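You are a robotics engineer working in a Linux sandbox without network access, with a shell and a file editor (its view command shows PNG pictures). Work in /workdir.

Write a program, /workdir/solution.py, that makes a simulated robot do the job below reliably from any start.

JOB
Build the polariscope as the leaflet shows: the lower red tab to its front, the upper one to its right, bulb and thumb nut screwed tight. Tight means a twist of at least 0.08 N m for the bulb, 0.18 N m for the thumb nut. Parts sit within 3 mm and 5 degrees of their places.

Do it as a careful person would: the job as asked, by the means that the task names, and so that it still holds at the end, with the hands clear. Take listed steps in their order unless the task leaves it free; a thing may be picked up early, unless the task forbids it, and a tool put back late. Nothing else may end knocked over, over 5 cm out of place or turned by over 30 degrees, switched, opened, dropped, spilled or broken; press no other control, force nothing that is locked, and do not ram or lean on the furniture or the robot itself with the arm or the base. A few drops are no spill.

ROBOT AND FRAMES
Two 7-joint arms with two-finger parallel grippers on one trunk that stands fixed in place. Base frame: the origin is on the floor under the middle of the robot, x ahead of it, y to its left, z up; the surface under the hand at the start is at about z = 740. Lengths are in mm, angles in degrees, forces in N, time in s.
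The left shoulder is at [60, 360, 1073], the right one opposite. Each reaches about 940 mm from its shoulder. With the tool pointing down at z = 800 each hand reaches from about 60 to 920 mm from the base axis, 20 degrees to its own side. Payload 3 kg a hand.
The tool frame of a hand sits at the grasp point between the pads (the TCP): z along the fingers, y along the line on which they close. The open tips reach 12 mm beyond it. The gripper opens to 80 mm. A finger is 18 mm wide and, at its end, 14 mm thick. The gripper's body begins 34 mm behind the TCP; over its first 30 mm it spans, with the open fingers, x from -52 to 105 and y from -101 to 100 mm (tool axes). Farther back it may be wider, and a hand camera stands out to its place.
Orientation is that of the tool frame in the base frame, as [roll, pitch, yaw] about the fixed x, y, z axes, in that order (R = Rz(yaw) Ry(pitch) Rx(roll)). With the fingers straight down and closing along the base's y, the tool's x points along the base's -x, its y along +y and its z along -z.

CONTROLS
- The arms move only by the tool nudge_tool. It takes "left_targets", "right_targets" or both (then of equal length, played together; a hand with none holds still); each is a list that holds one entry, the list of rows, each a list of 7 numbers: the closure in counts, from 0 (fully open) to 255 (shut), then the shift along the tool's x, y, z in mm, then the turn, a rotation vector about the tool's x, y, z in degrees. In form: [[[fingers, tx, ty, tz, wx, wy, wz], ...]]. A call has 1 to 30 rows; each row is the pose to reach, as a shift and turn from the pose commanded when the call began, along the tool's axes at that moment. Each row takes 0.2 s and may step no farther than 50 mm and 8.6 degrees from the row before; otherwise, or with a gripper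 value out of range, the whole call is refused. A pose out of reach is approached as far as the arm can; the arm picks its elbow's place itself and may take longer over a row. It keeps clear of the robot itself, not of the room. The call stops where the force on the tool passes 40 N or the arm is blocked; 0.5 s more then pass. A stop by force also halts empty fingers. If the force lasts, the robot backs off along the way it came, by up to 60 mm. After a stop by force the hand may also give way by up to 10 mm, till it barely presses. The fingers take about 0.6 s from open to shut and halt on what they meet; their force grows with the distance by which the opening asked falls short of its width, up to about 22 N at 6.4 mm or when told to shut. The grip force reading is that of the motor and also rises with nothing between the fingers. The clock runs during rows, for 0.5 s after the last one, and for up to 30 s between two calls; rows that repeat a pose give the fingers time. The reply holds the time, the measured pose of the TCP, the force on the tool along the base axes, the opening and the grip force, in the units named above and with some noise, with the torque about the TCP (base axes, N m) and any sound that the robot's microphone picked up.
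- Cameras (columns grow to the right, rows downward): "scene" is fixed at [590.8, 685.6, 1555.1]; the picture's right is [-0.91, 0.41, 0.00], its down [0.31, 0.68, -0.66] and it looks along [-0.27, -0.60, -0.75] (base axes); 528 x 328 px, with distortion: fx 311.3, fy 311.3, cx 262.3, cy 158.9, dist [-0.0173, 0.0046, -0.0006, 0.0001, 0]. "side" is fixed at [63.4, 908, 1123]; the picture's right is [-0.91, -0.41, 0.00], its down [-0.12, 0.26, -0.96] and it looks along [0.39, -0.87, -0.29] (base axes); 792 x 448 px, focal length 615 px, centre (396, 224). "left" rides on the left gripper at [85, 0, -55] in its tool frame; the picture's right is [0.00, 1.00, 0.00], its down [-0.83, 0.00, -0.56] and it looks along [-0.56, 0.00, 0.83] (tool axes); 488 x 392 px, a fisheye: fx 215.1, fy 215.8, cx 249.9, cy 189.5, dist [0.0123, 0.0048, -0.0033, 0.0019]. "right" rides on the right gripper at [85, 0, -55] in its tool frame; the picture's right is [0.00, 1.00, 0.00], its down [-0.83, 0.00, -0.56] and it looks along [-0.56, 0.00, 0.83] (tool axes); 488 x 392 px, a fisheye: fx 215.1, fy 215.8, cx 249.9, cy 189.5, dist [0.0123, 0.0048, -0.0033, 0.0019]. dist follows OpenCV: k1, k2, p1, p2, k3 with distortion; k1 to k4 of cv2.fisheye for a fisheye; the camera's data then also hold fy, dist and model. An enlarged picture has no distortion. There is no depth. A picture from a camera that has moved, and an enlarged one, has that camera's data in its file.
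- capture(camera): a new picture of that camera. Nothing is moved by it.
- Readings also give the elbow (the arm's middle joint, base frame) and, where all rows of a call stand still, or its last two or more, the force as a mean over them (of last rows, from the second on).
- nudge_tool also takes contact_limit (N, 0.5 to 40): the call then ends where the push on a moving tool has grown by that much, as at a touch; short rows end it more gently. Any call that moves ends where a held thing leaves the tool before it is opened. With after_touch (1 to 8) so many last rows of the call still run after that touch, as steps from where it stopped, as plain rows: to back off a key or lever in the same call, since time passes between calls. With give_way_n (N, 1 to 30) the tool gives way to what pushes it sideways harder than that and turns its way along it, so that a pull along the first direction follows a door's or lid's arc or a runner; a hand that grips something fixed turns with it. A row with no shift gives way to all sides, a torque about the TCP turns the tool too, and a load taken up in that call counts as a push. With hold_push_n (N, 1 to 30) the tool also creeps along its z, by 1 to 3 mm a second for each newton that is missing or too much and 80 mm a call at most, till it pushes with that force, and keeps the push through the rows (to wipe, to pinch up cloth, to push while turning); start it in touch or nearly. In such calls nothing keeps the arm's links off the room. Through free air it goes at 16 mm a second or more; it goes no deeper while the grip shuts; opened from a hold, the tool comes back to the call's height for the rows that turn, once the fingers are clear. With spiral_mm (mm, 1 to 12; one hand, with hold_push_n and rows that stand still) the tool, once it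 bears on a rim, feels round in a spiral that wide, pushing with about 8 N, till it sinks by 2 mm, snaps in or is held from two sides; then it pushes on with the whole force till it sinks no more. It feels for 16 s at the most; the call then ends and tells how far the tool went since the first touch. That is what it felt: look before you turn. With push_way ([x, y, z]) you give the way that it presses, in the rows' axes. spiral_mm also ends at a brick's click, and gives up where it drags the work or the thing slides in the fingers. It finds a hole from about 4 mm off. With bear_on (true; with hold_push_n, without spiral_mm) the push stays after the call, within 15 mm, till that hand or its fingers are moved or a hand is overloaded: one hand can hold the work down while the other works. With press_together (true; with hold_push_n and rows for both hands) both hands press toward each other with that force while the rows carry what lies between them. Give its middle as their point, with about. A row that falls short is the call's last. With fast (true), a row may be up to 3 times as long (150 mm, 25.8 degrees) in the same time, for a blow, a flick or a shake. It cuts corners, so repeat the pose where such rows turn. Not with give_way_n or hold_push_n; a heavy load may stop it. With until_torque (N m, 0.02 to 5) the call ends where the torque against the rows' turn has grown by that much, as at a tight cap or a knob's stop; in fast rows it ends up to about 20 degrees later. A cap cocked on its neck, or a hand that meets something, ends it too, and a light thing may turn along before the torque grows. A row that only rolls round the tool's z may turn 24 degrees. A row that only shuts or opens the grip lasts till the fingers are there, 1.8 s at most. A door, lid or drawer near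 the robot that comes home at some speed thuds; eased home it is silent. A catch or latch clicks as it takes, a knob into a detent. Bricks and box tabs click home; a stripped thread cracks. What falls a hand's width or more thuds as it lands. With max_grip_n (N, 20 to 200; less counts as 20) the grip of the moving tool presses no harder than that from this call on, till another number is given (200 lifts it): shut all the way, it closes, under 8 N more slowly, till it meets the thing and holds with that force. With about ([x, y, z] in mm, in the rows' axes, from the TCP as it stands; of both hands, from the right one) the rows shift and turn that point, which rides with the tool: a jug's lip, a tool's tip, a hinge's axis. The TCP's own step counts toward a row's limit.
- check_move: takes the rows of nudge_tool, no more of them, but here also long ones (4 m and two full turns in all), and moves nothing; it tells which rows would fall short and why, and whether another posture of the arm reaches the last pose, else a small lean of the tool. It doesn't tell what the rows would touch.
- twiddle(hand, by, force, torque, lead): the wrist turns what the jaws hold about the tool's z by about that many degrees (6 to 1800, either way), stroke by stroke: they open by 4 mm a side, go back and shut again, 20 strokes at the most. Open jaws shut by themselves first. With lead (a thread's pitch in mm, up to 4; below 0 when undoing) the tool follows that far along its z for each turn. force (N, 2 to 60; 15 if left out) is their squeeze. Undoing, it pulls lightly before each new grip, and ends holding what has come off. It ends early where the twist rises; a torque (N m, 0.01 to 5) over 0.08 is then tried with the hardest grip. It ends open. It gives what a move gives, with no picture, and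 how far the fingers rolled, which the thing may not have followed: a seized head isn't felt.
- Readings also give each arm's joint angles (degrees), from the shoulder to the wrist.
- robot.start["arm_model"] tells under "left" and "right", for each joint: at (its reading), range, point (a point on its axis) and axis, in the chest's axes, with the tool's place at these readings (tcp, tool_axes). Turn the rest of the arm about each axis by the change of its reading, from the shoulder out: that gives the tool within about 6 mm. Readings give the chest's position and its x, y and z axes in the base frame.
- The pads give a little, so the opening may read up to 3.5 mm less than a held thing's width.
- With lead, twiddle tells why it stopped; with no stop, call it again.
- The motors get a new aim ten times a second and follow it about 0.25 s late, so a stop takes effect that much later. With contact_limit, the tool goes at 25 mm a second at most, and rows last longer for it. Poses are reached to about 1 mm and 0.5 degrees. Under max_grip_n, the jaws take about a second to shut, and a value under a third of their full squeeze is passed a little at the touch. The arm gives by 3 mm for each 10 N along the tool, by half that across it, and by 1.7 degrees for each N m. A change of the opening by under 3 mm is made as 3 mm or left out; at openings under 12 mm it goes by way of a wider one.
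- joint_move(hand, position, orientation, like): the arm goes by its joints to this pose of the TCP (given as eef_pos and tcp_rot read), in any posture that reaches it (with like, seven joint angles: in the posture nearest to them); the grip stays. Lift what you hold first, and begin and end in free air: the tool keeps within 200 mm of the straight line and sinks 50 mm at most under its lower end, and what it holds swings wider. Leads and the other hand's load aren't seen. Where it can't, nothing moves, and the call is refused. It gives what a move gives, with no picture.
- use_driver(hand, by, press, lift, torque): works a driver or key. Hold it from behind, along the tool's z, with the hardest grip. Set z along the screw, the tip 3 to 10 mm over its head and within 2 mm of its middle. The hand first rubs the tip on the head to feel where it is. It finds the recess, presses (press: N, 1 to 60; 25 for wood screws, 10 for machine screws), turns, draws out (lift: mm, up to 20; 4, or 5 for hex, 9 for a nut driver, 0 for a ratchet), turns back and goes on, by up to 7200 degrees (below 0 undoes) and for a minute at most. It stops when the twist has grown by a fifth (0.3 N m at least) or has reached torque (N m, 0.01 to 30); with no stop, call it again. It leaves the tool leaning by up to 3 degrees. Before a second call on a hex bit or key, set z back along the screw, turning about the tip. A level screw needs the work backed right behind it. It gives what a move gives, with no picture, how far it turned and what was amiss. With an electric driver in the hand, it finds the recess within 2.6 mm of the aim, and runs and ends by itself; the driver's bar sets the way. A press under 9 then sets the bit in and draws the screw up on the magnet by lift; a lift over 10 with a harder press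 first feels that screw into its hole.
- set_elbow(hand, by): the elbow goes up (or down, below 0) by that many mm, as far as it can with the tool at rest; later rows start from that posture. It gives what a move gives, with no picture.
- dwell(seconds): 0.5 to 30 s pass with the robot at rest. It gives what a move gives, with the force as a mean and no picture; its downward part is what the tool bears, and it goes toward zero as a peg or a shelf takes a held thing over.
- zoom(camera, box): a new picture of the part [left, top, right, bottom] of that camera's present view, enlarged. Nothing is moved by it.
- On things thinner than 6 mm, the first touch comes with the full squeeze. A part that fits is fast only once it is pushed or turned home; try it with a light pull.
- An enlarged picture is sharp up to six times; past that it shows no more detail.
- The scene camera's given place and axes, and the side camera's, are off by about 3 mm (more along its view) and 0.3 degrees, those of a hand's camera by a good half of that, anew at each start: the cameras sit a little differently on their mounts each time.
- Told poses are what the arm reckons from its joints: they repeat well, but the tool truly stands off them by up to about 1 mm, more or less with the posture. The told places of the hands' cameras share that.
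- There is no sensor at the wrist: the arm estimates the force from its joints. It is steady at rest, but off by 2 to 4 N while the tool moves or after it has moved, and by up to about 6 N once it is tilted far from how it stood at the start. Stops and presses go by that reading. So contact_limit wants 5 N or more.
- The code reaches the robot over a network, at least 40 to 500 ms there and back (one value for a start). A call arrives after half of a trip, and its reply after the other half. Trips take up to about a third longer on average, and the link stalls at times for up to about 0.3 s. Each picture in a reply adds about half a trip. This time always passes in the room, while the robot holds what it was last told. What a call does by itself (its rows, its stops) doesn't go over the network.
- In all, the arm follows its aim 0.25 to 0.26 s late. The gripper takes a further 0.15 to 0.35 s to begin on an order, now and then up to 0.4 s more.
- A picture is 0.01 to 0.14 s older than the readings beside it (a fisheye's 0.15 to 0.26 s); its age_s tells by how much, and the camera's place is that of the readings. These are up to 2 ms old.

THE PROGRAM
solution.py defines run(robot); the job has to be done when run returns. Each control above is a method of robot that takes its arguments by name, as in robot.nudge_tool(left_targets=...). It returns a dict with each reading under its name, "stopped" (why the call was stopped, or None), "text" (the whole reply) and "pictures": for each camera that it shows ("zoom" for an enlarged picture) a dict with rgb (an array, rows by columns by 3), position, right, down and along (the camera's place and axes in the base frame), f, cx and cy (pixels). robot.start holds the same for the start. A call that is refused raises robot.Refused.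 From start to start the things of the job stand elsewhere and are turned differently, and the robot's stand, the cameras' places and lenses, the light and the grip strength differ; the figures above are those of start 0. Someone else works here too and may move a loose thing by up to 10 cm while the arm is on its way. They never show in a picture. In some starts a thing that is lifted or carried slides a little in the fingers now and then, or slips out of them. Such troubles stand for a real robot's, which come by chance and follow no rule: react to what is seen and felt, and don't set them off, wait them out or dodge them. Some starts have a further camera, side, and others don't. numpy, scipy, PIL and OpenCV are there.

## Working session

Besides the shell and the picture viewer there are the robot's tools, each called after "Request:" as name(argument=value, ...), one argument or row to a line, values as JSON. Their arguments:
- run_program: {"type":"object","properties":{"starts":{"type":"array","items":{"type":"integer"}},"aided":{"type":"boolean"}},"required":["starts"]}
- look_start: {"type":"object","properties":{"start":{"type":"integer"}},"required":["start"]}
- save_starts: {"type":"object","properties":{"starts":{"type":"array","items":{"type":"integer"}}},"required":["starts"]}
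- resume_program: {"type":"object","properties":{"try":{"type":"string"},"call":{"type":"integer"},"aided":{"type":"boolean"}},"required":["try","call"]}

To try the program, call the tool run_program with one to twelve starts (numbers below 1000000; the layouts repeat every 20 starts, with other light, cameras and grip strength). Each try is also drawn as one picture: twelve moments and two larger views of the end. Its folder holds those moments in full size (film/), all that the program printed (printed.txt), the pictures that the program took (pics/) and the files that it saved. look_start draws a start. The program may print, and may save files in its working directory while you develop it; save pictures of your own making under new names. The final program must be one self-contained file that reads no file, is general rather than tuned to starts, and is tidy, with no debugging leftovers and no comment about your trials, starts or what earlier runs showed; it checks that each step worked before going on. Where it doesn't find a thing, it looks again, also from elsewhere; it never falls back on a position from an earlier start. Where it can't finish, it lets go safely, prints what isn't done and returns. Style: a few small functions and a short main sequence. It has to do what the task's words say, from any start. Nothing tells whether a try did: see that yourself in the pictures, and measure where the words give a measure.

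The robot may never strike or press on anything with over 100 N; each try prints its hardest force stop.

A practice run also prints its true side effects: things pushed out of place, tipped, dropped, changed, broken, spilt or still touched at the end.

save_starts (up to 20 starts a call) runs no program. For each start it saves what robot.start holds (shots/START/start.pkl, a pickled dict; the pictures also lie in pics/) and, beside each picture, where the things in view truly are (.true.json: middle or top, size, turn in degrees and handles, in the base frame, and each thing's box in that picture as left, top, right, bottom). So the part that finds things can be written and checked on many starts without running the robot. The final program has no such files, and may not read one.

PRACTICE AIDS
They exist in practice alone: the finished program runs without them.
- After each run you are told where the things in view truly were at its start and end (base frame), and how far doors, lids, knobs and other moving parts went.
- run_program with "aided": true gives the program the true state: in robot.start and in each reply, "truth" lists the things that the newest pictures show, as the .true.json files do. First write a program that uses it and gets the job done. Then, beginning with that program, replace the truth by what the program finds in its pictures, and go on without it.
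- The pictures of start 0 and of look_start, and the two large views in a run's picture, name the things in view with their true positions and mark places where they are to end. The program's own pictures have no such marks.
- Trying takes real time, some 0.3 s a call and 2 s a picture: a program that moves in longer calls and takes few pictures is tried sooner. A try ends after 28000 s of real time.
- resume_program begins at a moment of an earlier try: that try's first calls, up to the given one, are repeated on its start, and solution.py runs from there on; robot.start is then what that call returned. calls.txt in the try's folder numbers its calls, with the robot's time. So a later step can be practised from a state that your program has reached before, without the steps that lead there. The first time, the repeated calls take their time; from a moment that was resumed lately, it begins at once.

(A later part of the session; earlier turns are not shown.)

```bash
cd /workdir; cat src/e_bench.py; cat src/a_geom.py
```

```text
# ---------------------------------------------------------------- the bench

class Room:
    """The heights of things over the bench, widened by several margins."""
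    CELL, CORNER, CELLS = 2.0, np.array([0.0, -900.0]), (600, 900)
    MARGINS, LINK = (2, 4, 8, 14, 22), 60

    def __init__(self, things):
        heights = np.full(self.CELLS, TABLE - 2, np.float32)
        for thing in things:
            points = apply(thing.pose, thing.shape.skin)
            np.maximum.at(heights, self.cells(points), points[:, 2])
        self.heights = {margin: cv2.dilate(heights, cv2.getStructuringElement(cv2.MORPH_ELLIPSE, (margin + 1,) * 2))
                        for margin in (*self.MARGINS, self.LINK)}
        self.costs = {}

    def cells(self, points):
        cells = np.rint((points[:, :2] - self.CORNER) / self.CELL)
        return tuple(np.clip(cells, 0, np.array(self.CELLS) - 1).astype(int).T)

    def headroom(self, points, margin):
        return (points[:, 2] - self.heights[margin][self.cells(points)]).min()

    def clearance(self, points):
        """The widest margin that these points keep to their sides; 0 where they would touch."""
        cells = self.cells(points)
        return max([0] + [m for m in self.MARGINS if (points[:, 2] >= self.heights[m][cells]).all()])

    def bare(self, spots):
        """Those of the spots on which nothing stands."""
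        return spots[self.heights[2][self.cells(spots)] < TABLE + 5]

    def resting(self, shape, rows):
        """The poses in which a shape would rest on the low things under it, from rows of x, y, z and yaw."""
        body = apply(shape.lie, shape.skin)
        sole = body[body[:, 2] < 5]
        points = placed(stances(rows), sole[::len(sole) // 40 + 1])
        under = np.clip(self.heights[2][self.cells(points.reshape(-1, 3))], TABLE, TABLE + 34).reshape(len(rows), -1)
        leans = np.vstack([np.zeros(3)] + [circle(degrees, 0) for degrees in (7, 14, 21, 29, 38)])
        slopes = np.tan(np.radians(np.linalg.norm(leans, axis=1)))[:, None] * unit(np.cross(UP, leans))
        arms = points - rows[:, None, :3]
        heights = np.array([(under - arms @ slope).max(1) for slope in slopes])
        leaning = displaced(np.eye(4), np.c_[rows[:, :2], heights.min(0), leans[heights.argmin(0)]])
        return leaning @ stances(rows * (0, 0, 0, 1)) @ shape.lie

    def link_room(self, posture):
        return self.headroom(posture.links - 55 * UP, self.LINK)

    def cost(self, side, pose, gap):
        """How awkward it is to bring the open hand straight down to a pose; infinite where it can't be done."""
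        key = (side, gap, *np.rint(pose[:3] * (20, 20, 20, 1) + 0.2).flat)
        if key not in self.costs:
            self.costs[key] = np.inf
            clearance = self.clearance(apply(pose, hand_cloud(gap)))
            if clearance and SIGN[side] * pose[1, 3] > -230:
                postures = [Posture(side, raised(pose, by)) for by in (0, 70, max(960 - pose[2, 3], 90))]
                slack = min(posture.slack() for posture in postures)
                if slack > 0 and self.link_room(postures[0]) > 0:
                    self.costs[key] = (16 / clearance + 3 * (1 - slack) ** 2 + tilt_of(pose) / 25
                                       + abs(postures[0].roll) / 300 + min(SIGN[side] * pose[1, 3], 0) ** 2 / 20000
                                       + 12 * abs(pose[2, 1]))
        return self.costs[key]


@lru_cache
def hand_cloud(gap):
    return np.vstack([fingers(gap).skin, PALM.skin])


class Thing:
    def __init__(self, name, shape, pose=None):
        self.name, self.shape, self.pose = name, shape, pose
        self.home = np.zeros(3)   # where its foot belongs, in the frame of the polariscope's base
        self.fixed = False        # True once its place is certain not to change
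        self.misses = []          # poses at which it was sought in vain
        self.trail = []           # poses along the way on which it slipped out of the fingers

    def is_astray(self):
        """Whether it is a part that may have come to lie any way."""
        return self.shape not in (BASE, LEAFLET, RACK) and bool(self.misses or self.trail)

    def level(self):
        self.pose = upright((*self.pose[:2, 3], TABLE + self.home[2]), bearing(self.pose[:3, 0]))


class Bench:
    """The two hands, and all that is known of the things on the bench."""

    def __init__(self, robot):
        self.robot = robot
        self.hands = [Hand(robot, side) for side in ('left', 'right')]
        self.base, self.leaflet, self.rack = Thing('base', BASE), Thing('leaflet', LEAFLET), Thing('rack', RACK)
        self.things = [self.base, self.leaflet, self.rack]
        self.surveys, self.working, self.top = 0, None, None
        self.drawn = np.zeros(3)   # how far the rack has been drawn aside

    def others(self, *things):
        held = [hand.part for hand in self.hands]
        return [t for t in self.things if t.pose is not None and t not in things and t not in held]

    def in_rack(self):
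        return [t for t in self.others(self.rack)
                if t.pose[2, 2] > 0.9 and RACK.contains(between(self.rack.pose, t.pose)[None, :3, 3] - 3 * UP)[0]]

    def neighbours(self, thing, point):
        """The shapes and poses of what may stand between a camera and a point of a thing."""
        return [(t.shape, t.pose) for t in self.others(thing, self.leaflet)
                if np.linalg.norm(t.pose[:2, 3] - point[:2]) < 150]

    def free_places(self, room, shape, upward):
        """Places well inside the table top with room for a shape whose axis points up by so much."""
        lie = LYING[shape].lie if shape in LYING and abs(upward) < 0.7 else shape.flip if upward < 0 else shape.lie
        spots = [spot for spot in lattice(range(300, 621, 40), range(-420, 421, 60), [TABLE])
                 if (self.top.find_simplex((spot + circle(90, 0))[:, :2]) >= 0).all()]
        places = stances(np.array([(*spot, yaw) for spot in spots for yaw in range(0, 360, 45)])) @ lie
        return [place for place in places if room.clearance(apply(raised(place, 1), shape.skin[::9])) > 14]

    def travel(self, hand, goal, gap=None, least=0.0, sag=0.0):
        """Up, across and down to a pose, clear of everything and no lower than `least`.
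        A load is raised only where it has to be, with `sag` to spare under it."""
        if hand.winding() > 100:
            hand.unwind()
        room = Room(self.others())
        cloud = np.vstack([hand.cloud(), fingers(gap or hand.reading('opening')).skin])[::3]
        across = swing(hand.side, hand.pose, goal)
        spare = [min(room.headroom(apply(p, cloud), 14), room.link_room(Posture(hand.side, p))) for p in across]
        needed = [pose[2, 3] - room_left + (25 + sag if hand.part else 15) for pose, room_left in zip(across, spare)]
        foresight, least = 3 if hand.part else len(across), max(least, min(hand.pose[2, 3], goal[2, 3]))
        across = [raised(p, max(max(*needed[:i + foresight], least) - p[2, 3], 0)) for i, p in enumerate(across)]
        if gap and across[0][2, 3] > hand.pose[2, 3] + 1:
            hand.move(across[0], 35, settle=0)
        hand.gap = gap or hand.gap
        corners = [hand.pose, *across, goal]
        path = [pose for start, end in zip(corners, corners[1:]) for pose in straight(start, end, 40)]
        for leg in np.array_split(path, len(path) // 13 + 1):
            hand.follow(list(leg), settle=3)
            hand.raise_elbow()

    def vantage(self, hand, thing, points, pose):
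        """A clear place over a tool pose from which the camera sees most of these points of a thing."""
        room, cloud, near = Room(self.others()), hand.cloud()[::3], self.neighbours(thing, points[0])
        ahead = unit(np.cross(pose[:3, 1], UP))
        options = []
        for forward, sideways in lattice([30, 0, 60], [0, -45, 45]):
            option = frame(forward * ahead + sideways * pose[:3, 1]) @ pose
            option = raised(option, max(25 if hand.part else 55, 26 - room.headroom(apply(option, cloud), 14)))
            seen = unblocked((option @ hand.mount)[:3, 3], points, near + hand.bodies(option)).mean()
            detour = option[2, 3] - pose[2, 3] + abs(sideways) + abs(forward - 30)
            options.append((seen - detour / 400 - 2 * (Posture(hand.side, option).slack() < 0), option))
        return max(options, key=first)[1]

    def view(self, hand, thing, points, margin=8.0):
        """An enlarged picture of these points of a thing, from where the hand is."""
        own = hand.bodies(hand.pose)[:1 if thing is hand.part else 2]
        return hand.look(points, margin, own + self.neighbours(thing, points[0]))

    def outward(self, hand, y):
        """So far to a hand's own side, but well short of the table's edge, where a wall may stand."""
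        edge = 520 if self.top is None else (SIGN[hand.side] * self.top.points[:, 1]).max()
        return SIGN[hand.side] * min(y, max(edge - 130, 380))

    def park(self, hand):
        goal = tool((400, self.outward(hand, 450), 1040), 0, 20)
        if np.linalg.norm(hand.pose[:3, 3] - goal[:3, 3]) > 20:
            self.travel(hand, goal)
        if hand.winding() > 50 or hand.elbow_aside() > 90:
            hand.unwind()

    def use(self, hand):
        """Takes the other hand out of this one's way."""
        self.working = hand
        for other in self.hands:
            if other is not hand:
                self.park(other)
        return hand

    def overview(self):
        """Pictures of the whole bench from above, each time from other places."""
        x, ys = [(580, (130, 380)), (540, (40, 280)), (600, (200, 440))][self.surveys % 3]
        self.surveys += 1
        views = []
        for hand in self.hands:
            self.use(hand)
            cx, cy = hand.lens['cx'], hand.lens['cy']
            for y in ys:
                self.travel(hand, tool((x, self.outward(hand, y), 1060), 0, 20), 80, least=1040)
                views.append(hand.zoom([cx - 150, max(cy - 172, 0), cx + 150, max(cy - 172, 0) + 300]))
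                views[-1].colours = colour_maps(views[-1].rgb)
        return views

    def survey(self):
        """Finds anew all things that are not fixed. One that does not show keeps its last known place."""
        views = self.overview()
        self.top, spots = table_top(views)
        found = [thing for thing in self.things if thing.fixed]
        for thing in sorted(self.things, key=lambda thing: PLAINEST_FIRST.index(thing.shape)):
            if not thing.fixed:
                options = self.guesses(views, thing, spots, found)
                if thing.is_astray():
                    options += self.odd_guesses(views, thing, spots)
                rating, pose = max([(rating - self.doubt(thing, pose), pose) for pose, rating in options],
                                   key=first, default=(0, None))
                if rating > 1.12:
                    thing.pose = pose
                    found.append(thing)

    def doubt(self, thing, pose):
        """What speaks against a place: that the thing was sought there in vain, or its distance from the robot."""
        misses = sum(np.linalg.norm((pose - miss)[:3, 3]) < 25 and angle(pose[:3, 2], miss[:3, 2]) < 15
                     for miss in thing.misses)
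        return 0.3 * misses + max(np.linalg.norm(pose[:2, 3]) - 750, 0) / 600 * (thing is not self.leaflet)

    def guesses(self, views, thing, spots, found):
        """Poses that a thing may have, on the table top away from what is found or in the rack's empty holes."""
        shape, room = thing.shape, Room(found)
        free = room.bare(spots)
        options = [] if shape in RACK_HOLES else sightings(views, shape, free)
        if shape in LYING:
            unlikely = 0.2 * (shape is not BULB)
            options += [(pose, rating - unlikely) for pose, rating in sightings(views, LYING[shape], free)]
        if self.rack in found:
            holes = [self.rack.pose @ frame((0, y, 6)) for y in RACK_HOLES.get(shape, ())]
            options += [standing(views, shape, hole, 1.5) for hole in holes
                        if room.headroom(apply(hole, [30 * UP]), 8) > 0]
        return options

    def odd_guesses(self, views, part, spots):
        """Poses that a part may have after a fall: on other things, on its edge, or standing where it came down."""
        room = Room(self.others(part, self.leaflet))
        near = spots[room.heights[Room.LINK if part.shape is COLUMN else 22][room.cells(spots)] > TABLE]
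        ways = [part.shape] * (part.shape not in RACK_HOLES) + [LYING.get(part.shape)]
        options = [option for way in ways if way for option in sightings(views, way, near, room)]
        options += [option for way in ON_EDGE.get(part.shape, ()) for option in sightings(views, way, room.bare(spots))]
        if part.shape in (ROD, COLUMN):
            options += [standing(views, part.shape, upright((*pose[:2, 3], TABLE), bearing(pose[:3, 0])), 25)
                        for pose in part.trail]
        return [(pose, rating - 0.15) for pose, rating in options]


def standing(views, shape, pose, spread):
    """The best match for a shape that stands near a pose, and its rating."""
    near = sorted(views, key=lambda view: abs(view.camera[1, 3] - pose[1, 3]))[:3]
    pose, support = fit(near, shape, pose, (spread, spread, 0, 0, 0, 0.5 * spread * bool(shape.period)))
    (colour, points), = shape.marks.items()
    return pose, support + max(view.pick(view.colours[colour], apply(pose, points)).mean() for view in near)
"""Builds the polariscope from its loose parts, by the two hand cameras and by touch.

Lengths are in mm and angles in degrees. A pose is a 4 x 4 matrix in the robot's base frame;
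a part's own frame has its origin under the middle of its foot.
"""
from contextlib import suppress
from functools import lru_cache
from itertools import takewhile
from operator import itemgetter

import cv2
import numpy as np
from scipy.ndimage import binary_closing, binary_opening, label
from scipy.spatial import Delaunay
from scipy.spatial.transform import Rotation

TABLE = 740.0
UP = np.array([0.0, 0.0, 1.0])
first = itemgetter(0)


class Trouble(Exception):
    """A step did not work; the text says what was seen or felt."""


class Lost(Trouble):
    """A thing is no longer where it was thought to be."""


# ---------------------------------------------------------------- geometry

def frame(pos=(0, 0, 0), turn=(0, 0, 0)):
    pose = np.eye(4)
    pose[:3, :3] = Rotation.from_rotvec(np.radians(turn)).as_matrix()
    pose[:3, 3] = pos
    return pose


def upright(pos=(0, 0, 0), yaw=0.0):
    return frame(pos, (0, 0, yaw))


def tool(pos, heading, tilt=0.0):
    """Fingers down, camera looking along `heading`; a positive tilt lifts the camera."""
    return upright(pos, heading) @ frame(turn=(0, 180 + tilt, 0))


def raised(pose, by):
    return frame((0, 0, by)) @ pose


def apply(pose, points):
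    return np.asarray(points, float) @ pose[:3, :3].T + pose[:3, 3]


def between(a, b):
    """Pose b as seen from pose a."""
    return np.linalg.inv(a) @ b


def turn_of(pose):
    return np.degrees(Rotation.from_matrix(pose[:3, :3]).as_rotvec())


def bearing(v):
    return np.degrees(np.arctan2(v[1], v[0]))


def angle(a, b):
    return np.degrees(np.arccos(np.clip(unit(a) @ unit(b), -1, 1)))


def heading_of(pose):
    return bearing(np.cross(pose[:3, 1], UP))


def tilt_of(pose):
    return angle(pose[:3, 2], -UP)


def plumb(pose):
    """The nearest pose with the fingers straight down."""
    return pose @ frame(turn=tilt_of(pose) * unit(np.cross(pose[2, :3], UP)))


def wrap(degrees):
    return (degrees + 180) % 360 - 180


def unit(v):
    return v / (np.linalg.norm(v, axis=-1, keepdims=True) + 1e-12)
```

```bash
cd /workdir; sed -n 1,340p src/f_job.py
```

```text
# ---------------------------------------------------------------- the parts

TILTS = (0, -15, 15, 30)


class Grip:
    """A tool pose in a thing's own frame, the thing's width there and the opening to come with."""

    def __init__(self, shape, pose):
        x, y, z = apply(np.linalg.inv(pose), shape.skin).T
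        between_pads = (np.abs(x) < 9) & (np.abs(y) < 36) & (np.abs(z - 2.5) < 7.5)
        self.pose, self.width = pose, 2 * np.abs(y[between_pads]).max()
        self.gap, self.failures = min(round(self.width) + 15, 80), 0


def grips(shape, height, tilts=TILTS, headings=range(0, 360, 15), at=(0, 0), lie=np.eye(4)):
    """Grips on a shape that lies as `lie` says, with the finger tips clear of what it rests on."""
    lowest = {tilt: 1.5 + 12 * np.cos(np.radians(tilt)) + 9 * np.sin(np.radians(abs(tilt))) for tilt in tilts}
    return [Grip(shape, between(lie, tool((*at, max(height, lowest[tilt])), heading, tilt)))
            for tilt in tilts for heading in headings]


def lying_grips(shape, spots, tilts=TILTS, headings=(0, 180)):
    """Grips on a lying shape at these distances from its foot."""
    lie = LYING[shape].lie
    return [grip for z in spots for grip in grips(shape, lie[2, 3] + 4, tilts, headings, (lie[0, 3] + z, 0), lie)]


class Part(Thing):
    """`seat` is its place in the frame of `parent` and `yaw` its turn against the base. It dips into that
    place by `entry`. A threaded part then goes on by `thread` = (depth, lead, torque to tighten it with)."""

    def __init__(self, name, shape, holds, parent, seat, entry=5.5, yaw=0, thread=None):
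        super().__init__(name, shape)
        self.grips, self.parent, self.seat, self.entry, self.yaw, self.thread = holds, parent, seat, entry, yaw, thread
        self.home, self.strokes = parent.home + seat, []

    def place(self, base, turn=0):
        """Where it comes to rest when put in, turned about its axis by `turn`."""
        foot = apply(self.parent.pose, self.seat) + UP * (self.thread[0] if self.thread else 0)
        return upright(foot, bearing(base.pose[:3, 0]) + self.yaw + turn)

    def is_lying(self):
        return abs(self.pose[2, 2]) < 0.7 and self.shape in LYING

    def any_grips(self):
        """All grips on it, also those with which it can't be put in."""
        return BY_SIDE[self.shape] if self.is_lying() else self.grips + ARM_BY_RING * (self.shape is ARM)


def leaflet_steps(base):
    """The parts in the order in which the leaflet adds them."""
    by_wall = grips(STAGE, 15)
    beside_tab = [grip for grip in by_wall if abs(grip.pose[0, 1]) < 0.72]
    bulb = Part('bulb', BULB, grips(BULB, 40, (0, -10, 10, -20, 20)), base, (*LAMP_AXIS, 35), 4.6,
                thread=(8.4, 2.82, 0.17))
    housing = Part('lamp housing', HOUSING, grips(HOUSING, 44), base, (*LAMP_AXIS, 34))
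    diffuser = Part('diffuser', DIFFUSER, by_wall, housing, (0, 0, 56))
    lower = Part('lower filter', FILTER, beside_tab, diffuser, (0, 0, 12), yaw=180)
    stage = Part('stage', STAGE, by_wall, lower, (0, 0, 12))
    rod = Part('rod', ROD, grips(ROD, 44, (-20, 20, -30, 30)) + grips(ROD, 62), base, (*ROD_HOLDER, 34), 16)
    column = Part('column', COLUMN, grips(COLUMN, 157, headings=range(0, 360, 90)), base, (*COLUMN_SOCKET, 34), 36)
    arm = Part('filter arm', ARM, grips(ARM, 16, headings=(0, 180)) + grips(ARM, 25.5, [0], (90, 270)),
               column, (0, 0, 142), 32)
    nut = Part('thumb nut', NUT, grips(NUT, 15), arm, (0, 0, 26), 1.0, thread=(5.5, 1.0, 0.21))
    upper = Part('upper filter', FILTER, beside_tab, arm, (-70, 0, 12), yaw=-90)
    magnifier = Part('magnifier', MAGNIFIER, by_wall, upper, (0, 0, 12))
    return [bulb, housing, diffuser, lower, stage, rod, column, arm, nut, upper, magnifier]


BY_FOOT = {BULB: lying_grips(BULB, [8], (0, -15), [0]), ROD: lying_grips(ROD, [10], (0, -15), [0]),
           HOUSING: lying_grips(HOUSING, [10], (0, -15), [0]),
           COLUMN: lying_grips(COLUMN, (60, 80, 100), (0, -15), [0])}
BY_HEAD = {shape: Grip(shape, tool((0, 0, z), 180))
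           for shape, z in ((BULB, 40), (HOUSING, 44), (ROD, 62), (COLUMN, 157))}
BY_SIDE = {BULB: (lying_grips(BULB, [8]) + lying_grips(BULB, [26], headings=(90, 270))
                  + lying_grips(BULB, [35], headings=[end + turn for end in (0, 180) for turn in range(-30, 31, 15)])),
           HOUSING: lying_grips(HOUSING, [28]) + grips(HOUSING, 55, TILTS, (90, 270), (2.7, 0), LYING[HOUSING].lie),
           ROD: lying_grips(ROD, (10, 23, 36)),
           COLUMN: lying_grips(COLUMN, (40, 60, 80, 100, 120))}
ARM_BY_RING = grips(ARM, 13.5, TILTS, (0, 20, 40, 140, 160, 180, 200, 220, 320, 340), (-70, 0))
ACROSS_RACK = [grip for y in (-85, -30, -15, 0, 15, 30, 85) for grip in grips(RACK, 17, TILTS, (90, 270), (0, y))]


# ---------------------------------------------------------------- taking and putting

def choose(room, hands, holds, start, ends=()):
    """The best hand and grip to take a thing from `start` and to bring it to one of `ends`:
    the cost, the hand, the grip and the index of the end."""
    options = []
    for hand in hands:
        for grip in holds:
            taking = room.cost(hand.side, start @ grip.pose, grip.gap)
            if taking < np.inf:
                costs = [room.cost(hand.side, end @ grip.pose, grip.gap) for end in ends] or [0]
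                options.append((taking + min(costs) + 2 * grip.failures, hand, grip, int(np.argmin(costs))))
    return min(options, key=first, default=(np.inf, None, None, None))


def sight(bench, hand, thing, pose, spread, gap=None):
    """Looks at a thing from over a tool pose, and notes where it is."""
    points = apply(thing.pose, thing.shape.skin)
    bench.travel(hand, bench.vantage(hand, thing, points[::20], pose), gap)
    view, was = bench.view(hand, thing, points, 10), thing.pose
    fits = [(*fit([view], thing.shape, was, spread), 0)]
    if thing.is_astray():
        over = was @ thing.shape.flip
        fits += [(*fit([view], thing.shape, over, spread), 0.03 * (was[2, 2] - over[2, 2]))]
        fits += [(*fit_freely([view], thing.shape, guess), 0.12 - 0.03 * guess[2, 2]) for guess in (was, over)]
    found, support, _ = max(fits, key=lambda option: option[1] - option[2])
    if support < 0.5:
        thing.misses.append(was)
        raise Lost(f'the {thing.name} is not where it was')
    thing.pose = found
    if found[:3, 2] @ was[:3, 2] < 0:
        raise Trouble('it lies the other way round')


def sight_loose(bench, hand, thing, pose, gap):
    yaw = 8 if thing.shape.period or thing.pose[2, 2] < 0.7 else 0
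    sight(bench, bench.use(hand), thing, pose, (3, 3, 0.7, 0.2, 0.2, yaw), gap)


def sight_held(bench, hand):
    """Notes how the held part sits in the fingers: as it was gripped, slid down or turned. Tells whether it shows."""
    shape, held = hand.part.shape, hand.pose @ hand.hold
    view = bench.view(hand, hand.part, apply(held, shape.skin[::20]) - 5 * UP, 12)
    snug = (1, 0.3, 1, 0.3, 1, 2 if shape is FILTER else 0.3)
    guesses = [(0, snug, 0), (0, (3, 0.5, 4, 1, 6, 3), 0.05), (0, (1, 0.5, 1, 6, 6, 3), 0.05)]
    guesses += [(slid, np.add(snug, (0, 0, 2, 0, 0, 0)), 0.03) for slid in (-6, 6, 12, 18)]
    fits = [(*fit([view], shape, raised(held, -slid), spread, hand.pose), doubt) for slid, spread, doubt in guesses]
    found, support, _ = max(fits, key=lambda option: option[1] - option[2])
    if support > 0.45:
        hand.hold = between(hand.pose, found)
    return support > 0.45


def reach(hand, pose, grip):
    """Goes the last way to a grip on a thing at `pose`, ready to stop at a touch."""
    goal = pose @ grip.pose
    if hand.feel(goal) and np.linalg.norm(hand.pose[:3, 3] - goal[:3, 3]) > 1.5:
        grip.failures += 1
        raise Lost('the fingers met something on their way')


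def close_on(hand, thing, grip):
    opening = hand.set_gap(0)
    if not grip.width - 9 < opening < grip.width + 2:
        hand.set_gap(grip.gap)
        raise Lost(f'the fingers shut to {opening} mm on the {thing.name}')
    hand.part, hand.hold = thing, np.linalg.inv(grip.pose)


def take(bench, thing, holds, ends=()):
    """Looks at a thing and grips it. Gives the hand, and which of the poses `ends` suits that grip."""
    room = Room(bench.others(thing))
    cost, hand, grip, _ = choose(room, bench.hands, holds, thing.pose, ends)
    if cost < np.inf:
        sight_loose(bench, hand, thing, thing.pose @ grip.pose, grip.gap)
        cost, hand, grip, end = choose(room, [hand], holds, thing.pose, ends)
    if cost == np.inf:
        raise Trouble(f'no hand has room to take the {thing.name}')
    bench.travel(hand, raised(thing.pose @ grip.pose, 35), grip.gap)
    reach(hand, thing.pose, grip)
    close_on(hand, thing, grip)
    return hand, end


def lift(hand):
    hand.move(raised(hand.pose, 25), 6, settle=0)


def let_go(hand):
    hand.part.pose, hand.part = hand.pose @ hand.hold, None
    hand.set_gap(hand.reading('opening') + 15)


def draw_level(hand, goal):
    """Brings a part that has swung down in the fingers back to level, with its free end bearing on the table."""
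    overhang = 2 * (apply(goal @ hand.hold, hand.part.shape.skin.mean(0)) - goal[:3, 3]) * (1, 1, 0)
    hand.move(frame(overhang + 3 * UP) @ hand.pose)
    hand.bear_down(np.outer(np.linspace(-0.2, 1.2, 30).clip(0, 1), -overhang))
    hand.feel(raised(goal, -3), step=2)


def lower(bench, hand, place, entry):
    """Puts the held thing down at a place, feeling for its way in. Tells whether it got there."""
    goal, sag = place @ np.linalg.inv(hand.hold), 0 if entry else hand.sag()
    bench.travel(hand, raised(goal, entry + sag + 18), sag=sag)
    if not hand.feel(raised(goal, entry + 3), step=4):
        hand.feel(raised(goal, -3), step=2)
    elif not entry:
        draw_level(hand, goal)
    for more in ({}, {'spiral_mm': 3}, {}):
        if entry and hand.pose[2, 3] > goal[2, 3] + 1.5 and sight_held(bench, hand):
            goal = place @ np.linalg.inv(hand.hold)
        if entry and 1.5 < hand.pose[2, 3] - goal[2, 3] < entry + 3:
            hand.bear_down(np.zeros((6, 3)), **more)
    return hand.pose[2, 3] < goal[2, 3] + 1.5


def put_down(bench, hand, place, entry=0):
    """Lets the held part go at a place, or over it where it touches too soon."""
    part, there = hand.part, lower(bench, hand, place, entry)
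    let_go(hand)
    if not there:
        part.trail = [part.pose]
        raise Lost(f'the {part.name} has come down in an unknown way')


def easiest(room, hand, places, extra=lambda place: 0):
    """The one of these places at which the hand can best put down what it holds."""
    gap, grip = min(round(hand.reading('opening')) + 15, 80), np.linalg.inv(hand.hold)
    options = [(room.cost(hand.side, place @ grip, gap) + np.linalg.norm((place @ grip - hand.pose)[:2, 3]) / 250,
                place) for place in places]
    options = [option for option in sorted(options, key=first) if option[0] < np.inf]
    if not options:
        raise Trouble(f'there is no room to put the {hand.part.name} down')
    return min(options[::len(options) // 100 + 1], key=lambda option: option[0] + extra(option[1]))[1]


def put_away(bench, hand):
    """Stands the held part in its hole in the rack, or else puts it on the table, the way up that it is."""
    shape, room, upward = hand.part.shape, Room(bench.others()), -hand.hold[2, 2]
    places, entry = bench.free_places(room, shape, upward), 0
    if shape in RACK_HOLES and upward > 0.7:
        in_hole = [bench.rack.pose @ upright((0, RACK_HOLES[shape][0], 6), turn) for turn in range(0, 360, 30)]
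        with suppress(Trouble):
            places, entry = [easiest(room, hand, in_hole)], 15
    put_down(bench, hand, easiest(room, hand, places), entry)


# ---------------------------------------------------------------- parts that are hard to take

def rack_grips(bench, shift, gone=()):
    """The grips on the rack with which the hand stays clear while it draws the rack by `shift`."""
    room = Room(bench.others(bench.rack, *bench.in_rack(), *gone))
    poses = [frame(t * shift) @ bench.rack.pose for t in (0.5, 1)]
    return [grip for grip in ACROSS_RACK
            if all(room.clearance(apply(pose @ grip.pose, hand_cloud(grip.gap))) for pose in poses)]


def slide_rack(bench, shift):
    """Draws the rack over the table with what stands in it."""
    if shift.any():
        load = bench.in_rack()
        hand, _ = take(bench, bench.rack, rack_grips(bench, shift))
        bench.drawn = bench.drawn + shift
        hand.move(frame(shift) @ hand.pose, 6)
        let_go(hand)
        for thing in load:
            thing.pose = frame(shift) @ thing.pose


def shifted(things, *shifts):
    return [Thing(thing.name, thing.shape, frame(shift) @ thing.pose) for thing in things for shift in shifts]


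def clearing(bench, part):
    """What best makes room to take a part: its cost, a shift of the rack, and loose parts to be set aside first."""
    def rated(shift, gone):
        room = Room(bench.others(part, *load, *gone) + shifted(load, shift))
        total = choose(room, bench.hands, part.any_grips(), part.pose)[0]
        total += np.linalg.norm(shift) / 100 + 2.5 * len(gone)
        if shift.any() and total < np.inf:
            room = Room(bench.others(bench.rack, *gone))
            total += choose(room, bench.hands, rack_grips(bench, shift, gone), bench.rack.pose)[0]
        return total, shift, gone

    def in_the_way(shift):
        track = Room(shifted([bench.rack], 0 * shift, shift / 2, shift))
        return [thing for thing in loose if track.clearance(apply(raised(thing.pose, 1), thing.shape.skin)) < 4]

    load, still = [bench.rack] + bench.in_rack(), np.zeros(3)
    plans = [rated(still, [])]
    if plans[0][0] < 5:
        return plans[0]
    loose = [thing for thing in bench.others(part, *load) if not thing.fixed and isinstance(thing, Part)]
    plans += [rated(still, [thing]) for thing in loose if np.linalg.norm((thing.pose - part.pose)[:2, 3]) < 150]
    if np.linalg.norm((bench.rack.pose - part.pose)[:2, 3]) < 220:
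        firm, body = Room(bench.others(*load, *loose)), apply(raised(bench.rack.pose, 1), RACK.skin[::3])
        for way in circle(1, 0, count=16):
            free = list(takewhile(lambda shift: firm.clearance(body + shift) >= 4, np.outer(range(20, 141, 10), way)))
            plans += [rated(shift, in_the_way(shift)) for shift in free[::-4]]
    return min(plans, key=first)


def sweep(room, hands, start, end, headings):
    """The best way for shut fingers from one point to another: its cost, the hand and the two tool poses."""
    options = [(hand, tool(start, heading, tilt), tool(end, heading, tilt))
               for hand in hands for heading in headings for tilt in (*TILTS, 45)]
    return min([(room.cost(hand.side, a, 0) + room.cost(hand.side, b, 0), hand, a, b) for hand, a, b in options],
               key=first)


def best_drag(bench, part, hands):
    """The sweep of fingers on a part's top that brings it to where it is best taken.
    A lying part goes lengthwise. Only a flat one is borne on at its front: others would tip or slip away."""
    points, load = apply(part.pose, part.shape.skin), [bench.rack] + bench.in_rack()
    room, rackless = Room(bench.others(part)), Room(bench.others(part, *load))
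    top, core = points[points[:, 2] > points[:, 2].max() - 0.5], 0.8 * points + 0.2 * points.mean(0)
    ahead, options = 0.4 if np.ptp(points[:, 2]) < 20 else -0.4, [(np.inf, None, None, None)]
    for way in unit(np.outer((1, -1), part.pose[:3, 2] * (1, 1, 0))) if part.is_lying() else circle(1, 0, count=8):
        spot = top.mean(0) + ahead * np.ptp(top @ way) * way + 12 * UP
        free = list(takewhile(lambda shift: room.clearance(core + shift), np.outer(range(15, 106, 10), way)))
        for shift in free[::-3]:
            cost, *how = sweep(room, hands, spot, spot + shift, range(0, 360, 30))
            if cost < np.inf:
                at_once, later = (choose(around, bench.hands, part.any_grips(), frame(shift) @ part.pose)[0]
                                  for around in (room, rackless))
                options.append((cost + min(at_once, later + 6) + np.linalg.norm(shift) / 100, *how))
    return min(options, key=first)


def drag_out(bench, part):
    """Draws a part out of a place that is too tight for any grip. It then has to be found anew."""
    cost, hand, start, end = best_drag(bench, part, bench.hands)
    if cost < np.inf:
        sight_loose(bench, hand, part, start, 80)
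        cost, hand, start, end = best_drag(bench, part, [hand])
    if cost == np.inf:
        part.misses.append(part.pose)
        raise Lost('no hand has room to take it')
    hand.set_gap(0)
    bench.travel(hand, raised(start, 25))
    if hand.feel(raised(start, -8), step=2):
        hand.bear_down(np.outer(np.linspace(-0.6, 1.1, 30).clip(0, 1), (end - start)[:3, 3]))
    hand.move(raised(hand.pose, 25), 8)
    part.trail = [part.pose]
    raise Lost('it had to be dragged clear')


def set_aside(bench, part, keep_free, holds=(), ends=()):
    """Moves a part to a free place, where it is easy to take by one of `holds` and to bring to one of `ends`."""
    room = Room(bench.others(part) + keep_free)
    places = bench.free_places(room, part.shape, part.pose[2, 2])
    hand, _ = take(bench, part, part.any_grips())
    place = easiest(room, hand, places, lambda place: choose(room, bench.hands, holds, place, ends)[0] if holds else 0)
```

```bash
cd /workdir; sed -n 340,660p src/f_job.py
```

```text
    place = easiest(room, hand, places, lambda place: choose(room, bench.hands, holds, place, ends)[0] if holds else 0)
    lift(hand)
    put_down(bench, hand, place)


def make_room(bench, part, holds, ends=()):
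    """Where a part is hard to take by one of `holds`, gets it out and lays it down anew."""
    cost = choose(Room(bench.others(part)), bench.hands, holds, part.pose, ends)[0]
    if part in bench.in_rack() or cost < (8 if ends else 4):
        return
    cost, shift, gone = clearing(bench, part)
    if cost == np.inf:
        drag_out(bench, part)
    track = shifted([bench.rack] + bench.in_rack(), -bench.drawn, shift / 2, shift)
    for thing in gone:
        set_aside(bench, thing, track + shifted([part], *circle(60, 0, count=6)))
    slide_rack(bench, shift)
    set_aside(bench, part, track, holds, ends)
    slide_rack(bench, -bench.drawn)


def take_over(giver, taker, grip):
    """Looks how the thing sits in the giver's fingers, and grips it there."""
    thing, held = giver.part, giver.pose @ giver.hold
    view = taker.look(apply(held, thing.shape.skin[::20]), 16, giver.bodies(giver.pose)[:1] + taker.bodies(taker.pose))
    fits = [(*fit([view], thing.shape, held, spread, giver.pose), doubt)
            for spread, doubt in (((1.5, 1, 1.5, 1, 3, 1), 0), ((3, 1, 3, 1, 14, 1), 0.05))]
    found, support, _ = max(fits, key=lambda option: option[1] - option[2])
    if support < 0.45:
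        raise Trouble('it has swung round in the fingers')
    giver.hold = between(giver.pose, found)
    taker.move(found @ grip.pose @ frame((0, 0, -28)))
    reach(taker, found, grip)
    close_on(taker, thing, grip)
    giver.part = None


def pass_over(bench, giver, grip):
    """Passes the held thing to the other hand, in the air over the bench. Gives that hand."""
    taker = next(hand for hand in bench.hands if hand is not giver)
    if (giver.hold @ grip.pose)[2, 2] < -0.7:
        meeting = tool((450, 0, 1080), 90 * SIGN[taker.side], 90)
    else:
        meeting = frame((500, 0, 1020), (0, 30, 0)) @ tool((0, 0, 0), -90 * SIGN[taker.side], -45)
    offer = meeting @ np.linalg.inv(giver.hold @ grip.pose)
    bench.travel(giver, plumb(offer))
    bench.travel(giver, offer)
    bench.travel(taker, meeting @ frame((0, 0, -110)), grip.gap)
    taker.move(meeting @ frame((15, 0, -45)))
    try:
        take_over(giver, taker, grip)
    except Trouble:
        taker.move(meeting @ frame((0, 0, -110)), 15)
        raise
    giver.set_gap(giver.reading('opening') + 15)
    giver.move(giver.pose @ frame((30, 0, -90)), 15)
    return bench.use(taker)


def stand_up(bench, part):
    """Takes a lying part by its foot and passes it to the other hand, which holds it by its head."""
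    make_room(bench, part, BY_FOOT[part.shape])
    hand, _ = take(bench, part, BY_FOOT[part.shape])
    lift(hand)
    return pass_over(bench, hand, BY_HEAD[part.shape])


def turn_over(bench, part):
    """Takes a part that is upside down. The other hand takes it over, crosswise, and puts it down upright."""
    shape, square = part.shape, [grip for grip in part.grips if tilt_of(grip.pose) < 1]
    holds = [grip for grip in grips(shape, shape.flip[2, 3] - 3, lie=shape.flip)
             if grip.width < 60 and any(abs(grip.pose[:3, 1] @ other.pose[:3, 1]) < 0.1 for other in square)]
    hand, _ = take(bench, part, holds)
    lift(hand)
    across = -SIGN[hand.side] * np.linalg.inv(hand.hold)[:3, 0]
    put_away(bench, pass_over(bench, hand, max(square, key=lambda grip: grip.pose[:3, 1] @ across)))


def topple(bench, part):
    """Pushes a part that stands on its edge over onto its foot, with shut fingers. It then has to be found anew."""
    points, room = apply(part.pose, part.shape.skin), Room(bench.others(part))
    top, way = points[points[:, 2] > points[:, 2].max() - 1].mean(0), -unit(part.pose[:3, 2] * (1, 1, 0))
    headings = bearing(way) + np.arange(0, 360, 90)
    cost, hand, start, end = sweep(room, bench.hands, top - 34 * way, top + 14 * way, headings)
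    part.misses.append(part.pose)
    if cost < np.inf:
        bench.use(hand).set_gap(0)
        bench.travel(hand, raised(start, 25))
        if not hand.feel(start):
            hand.feel(end)
    raise Lost('it stood on its edge')


# ---------------------------------------------------------------- the leaflet's steps

def sight_seat(bench, hand, part, turn):
    """Takes the held part to where the camera sees its seat, and notes where that is. Tells whether it shows."""
    parent = part.parent
    parent.level()
    mouth = apply(raised(part.place(bench.base), part.entry), circle(max(hand.reading('opening') / 2, 16), 0))
    bench.travel(hand, bench.vantage(hand, parent, mouth, part.place(bench.base, turn) @ np.linalg.inv(hand.hold)))
    spread = (1.5, 1.5, 0.4, 0.2, 0.2, 0 if not parent.shape.period else 0.3 if parent is bench.base else 1.5)
    found, support = fit([bench.view(hand, parent, mouth, 14)], parent.shape, parent.pose, spread, frame(mouth.mean(0)))
    if support > 0.45:
        parent.pose = found
    return support > 0.45


def centre(bench, hand):
    """Shifts and turns the held ring on its seat to the middle of its place, and lets go."""
    part, held = hand.part, hand.pose @ hand.hold
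    aside = np.clip((apply(bench.base.pose, part.home) - held[:3, 3]) * (1, 1, 0), -2.5, 2.5)
    turn = turn_of(between(held, part.place(bench.base)))[2] if part.shape.period else 0
    hand.move(frame(aside + 0.3 * UP) @ held @ upright(yaw=turn) @ np.linalg.inv(hand.hold))
    let_go(hand)


def put_in(bench, hand, turn):
    """Brings the held part into its place. Where it has to be lifted for another try, the ring under it
    may cling to it, and then goes back with it."""
    part, parent = hand.part, hand.part.parent
    for again in range(4):
        if not sight_seat(bench, hand, part, turn) and not again:
            if parent.shape in RINGS:
                parent.fixed, parent.misses = False, [parent.pose]
            raise Lost(f'the {parent.name} is not where it was')
        if not sight_held(bench, hand):
            raise Trouble('it does not show in the fingers')
        if lower(bench, hand, part.place(bench.base, turn), part.entry):
            part.strokes, part.misses, part.trail = [], [], []
            return centre(bench, hand) if part.shape in RINGS else let_go(hand)
        hand.move(raised(hand.pose, part.entry + 10), 5)
    raise Trouble('it does not go in')


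def free_roll(room, hand, pose, gap):
    """How far the tool can roll clockwise from a pose, well clear of everything."""
    blocked = (roll for roll in range(0, 166, 15) if room.cost(hand.side, pose @ upright(yaw=roll), gap) > 4)
    return next(blocked, 180) - 15


def screw(bench, part):
    """Runs a part down its thread and tightens it, stroke by stroke within the room that the hand has.
    The torque reading wanders, so one stop proves little: the part counts as tight when two fresh
    strokes in a row stop early at the thread's end, or six before it."""
    depth, lead, torque = part.thread
    room, start, strokes, end = Room(bench.others(part)), part.place(bench.base), part.strokes, depth / lead * 360
    roll, hand, grip = max([(free_roll(room, hand, start @ grip.pose, grip.gap), hand, grip)
                            for hand in bench.hands for grip in part.grips if tilt_of(grip.pose) < 1],
                           key=lambda option: option[0] + 70 * (option[1] is bench.working))
    if roll < 45:
        raise Trouble('no hand has room to turn it')

    def now():
        return raised(start, -min(lead * sum(strokes) / 360, depth))

    bench.travel(bench.use(hand), raised(start @ grip.pose, 25), grip.gap)
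    reach(hand, now(), grip)
    while sum(strokes) + roll < end - 60:
        strokes.append(roll)
        if hand.spin(roll, lead):
            raise Trouble('it does not turn')
    while sum(strokes) < end + 1000:
        hand.move(now() @ grip.pose, settle=0)
        close_on(hand, part, grip)
        strokes.append(hand.tighten(roll, lead, torque))
        let_go(hand)
        if max(strokes[-2 if sum(strokes) > end + 5 else -6:]) < 30:
            return
    raise Trouble('it does not get tight')


def misfit(bench, part):
    """Looks at a part in its place. Gives how far it is off its seat and off its place over the base,
    how much too high it is, and how far it leans and is turned."""
    hand, period, radius = bench.working, part.shape.period, part.shape.solids[0].half[0]
    over = tool(apply(part.pose, (0, 0, part.grips[0].pose[2, 3])), heading_of(hand.pose))
    sight(bench, hand, part, over, (1.5, 1.5, 1.5, 2, 2, 3 * bool(period)))
    error = between(raised(part.place(bench.base), -part.thread[0] if part.thread else 0), part.pose)
    aside = between(bench.base.pose, part.pose)[:2, 3] - part.home[:2]
    lean = angle(error[:3, 2], UP)
    yaw = abs((bearing(error[:3, 0]) + period / 2) % period - period / 2) if period else 0
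    return np.linalg.norm(error[:2, 3]), np.linalg.norm(aside), error[2, 3] + radius * np.radians(lean), lean, yaw


def press_home(bench, part):
    """Presses with shut fingers on the high side of a ring that sits askew."""
    hand, spot = bench.working, apply(part.pose, part.shape.flip[:3, 3]) - 24 * unit(part.pose[:3, 2] * (1, 1, 0))
    hand.set_gap(0)
    bench.travel(hand, tool(spot + 24 * UP, heading_of(hand.pose)))
    hand.feel(raised(hand.pose, -20), 8, 1.5)


def set_right(bench, part):
    centre(bench, take(bench, part, part.grips)[0])


def check(bench, part):
    """Makes sure that a part sits in its place. A ring that nearly does is pressed home or set right."""
    for mendable in (part.shape in RINGS, part.shape in RINGS, False):
        off, aside, high, lean, yaw = misfit(bench, part)
        if mendable and off < 4 and high > 1.8:
            press_home(bench, part)
        elif mendable and off < 4 and (aside > 2.2 or yaw > 2.5):
            set_right(bench, part)
        else:
            break
    if min(off, aside) > 2.8 or high > 2.4 or lean > 4.5 or yaw > 4:
        raise Trouble(f'it sits {off:.1f} mm off and {high:.1f} mm high, '
                      f'leaning by {lean:.1f} and turned by {yaw:.1f} degrees')
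    part.fixed = part.parent.fixed = True
    part.level()


def check_tab(bench, part):
    """Looks whether a filter has kept its turn under the ring on it, and turns it back if not."""
    for _ in range(3):
        sight(bench, bench.working, part, tool(apply(part.pose, (0, 0, 14)), 0), (1.5, 1.5, 0.5, 0.2, 0.2, 5))
        part.level()
        if abs(turn_of(between(part.pose, part.place(bench.base)))[2]) < 3:
            return
        set_right(bench, part)
    raise Trouble(f'the tab of the {part.name} does not stay in its place')


def fetch(bench, part):
    """Picks a part up. Gives the hand that holds it and the turn about its axis with which to put it in."""
    places = [part.place(bench.base, turn) for turn in range(0, 360, part.shape.period or 15)]
    if abs(part.pose[2, 2]) < 0.5 and part.shape in ON_EDGE:
        topple(bench, part)
    if part.pose[2, 2] < 0 and not part.is_lying():
        turn_over(bench, part)
    if part.is_lying():
        hand = stand_up(bench, part)
        place = easiest(Room(bench.others()), hand, places)
    else:
        make_room(bench, part, part.grips, places)
        hand, best = take(bench, part, part.grips, places)
        place = places[best]
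        lift(hand)
    return hand, turn_of(between(places[0], place))[2]


def install(bench, part):
    if part.parent.shape in RINGS and not part.parent.fixed:
        install(bench, part.parent)
    if part.pose is None:
        raise Lost('it is not in sight')
    if not part.fixed:
        if not part.thread or np.linalg.norm((part.pose - part.place(bench.base))[:3, 3]) > 15:
            put_in(bench, *fetch(bench, part))
        if part.thread:
            screw(bench, part)
        check(bench, part)
    if part.parent.shape is FILTER:
        check_tab(bench, part.parent)
    slide_rack(bench, -bench.drawn)


def free_hands(bench):
    for hand in bench.hands:
        if hand.part is bench.rack or hand.part and hand.part.fixed:
            let_go(hand)
        elif hand.part:
            put_away(bench, bench.use(hand))


def persist(bench, step, *parts):
    """Tries a step several times, looking anew for what is lost. Tells whether it is done."""
    lost = False
    for _ in range(9):
        try:
            free_hands(bench)
            if lost:
                bench.survey()
            step(bench, *parts)
            return True
        except (Trouble, bench.robot.Refused) as trouble:
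            print(f'{parts[0].name if parts else step.__name__}: {trouble}')
            lost = isinstance(trouble, Lost)
    return False


def prepare(bench):
    """Sets the cameras right and finds the things on the bench."""
    for hand in bench.hands:
        bench.park(hand)
        if not hand.calibrate():
            hand.move(frame((80, 0, 0)) @ hand.pose)
            hand.calibrate()
    for _ in range(3):
        if any(thing.pose is None for thing in bench.things):
            bench.survey()
    for thing in (bench.base, bench.leaflet, bench.rack):
        if thing.pose is None:
            raise Lost(f'the {thing.name} is not in sight')
    bench.leaflet.fixed = True
    hand = bench.use(bench.hands[int(bench.base.pose[1, 3] < 0)])
    sight(bench, hand, bench.base, tool(apply(bench.base.pose, (20, 0, 60)), 0), (2, 2, 1, 0.1, 0.1, 2))


def finish(bench):
    slide_rack(bench, -bench.drawn)
    for hand in bench.hands:
        bench.park(hand)


def run(robot):
    bench = Bench(robot)
    parts = leaflet_steps(bench.base)
    bench.things += parts
    done = list(takewhile(lambda part: persist(bench, install, part), parts)) if persist(bench, prepare) else []
    persist(bench, finish)
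    if len(done) < len(parts):
        print('Not done:', ', '.join(part.name for part in parts if part not in done or not part.fixed))
```

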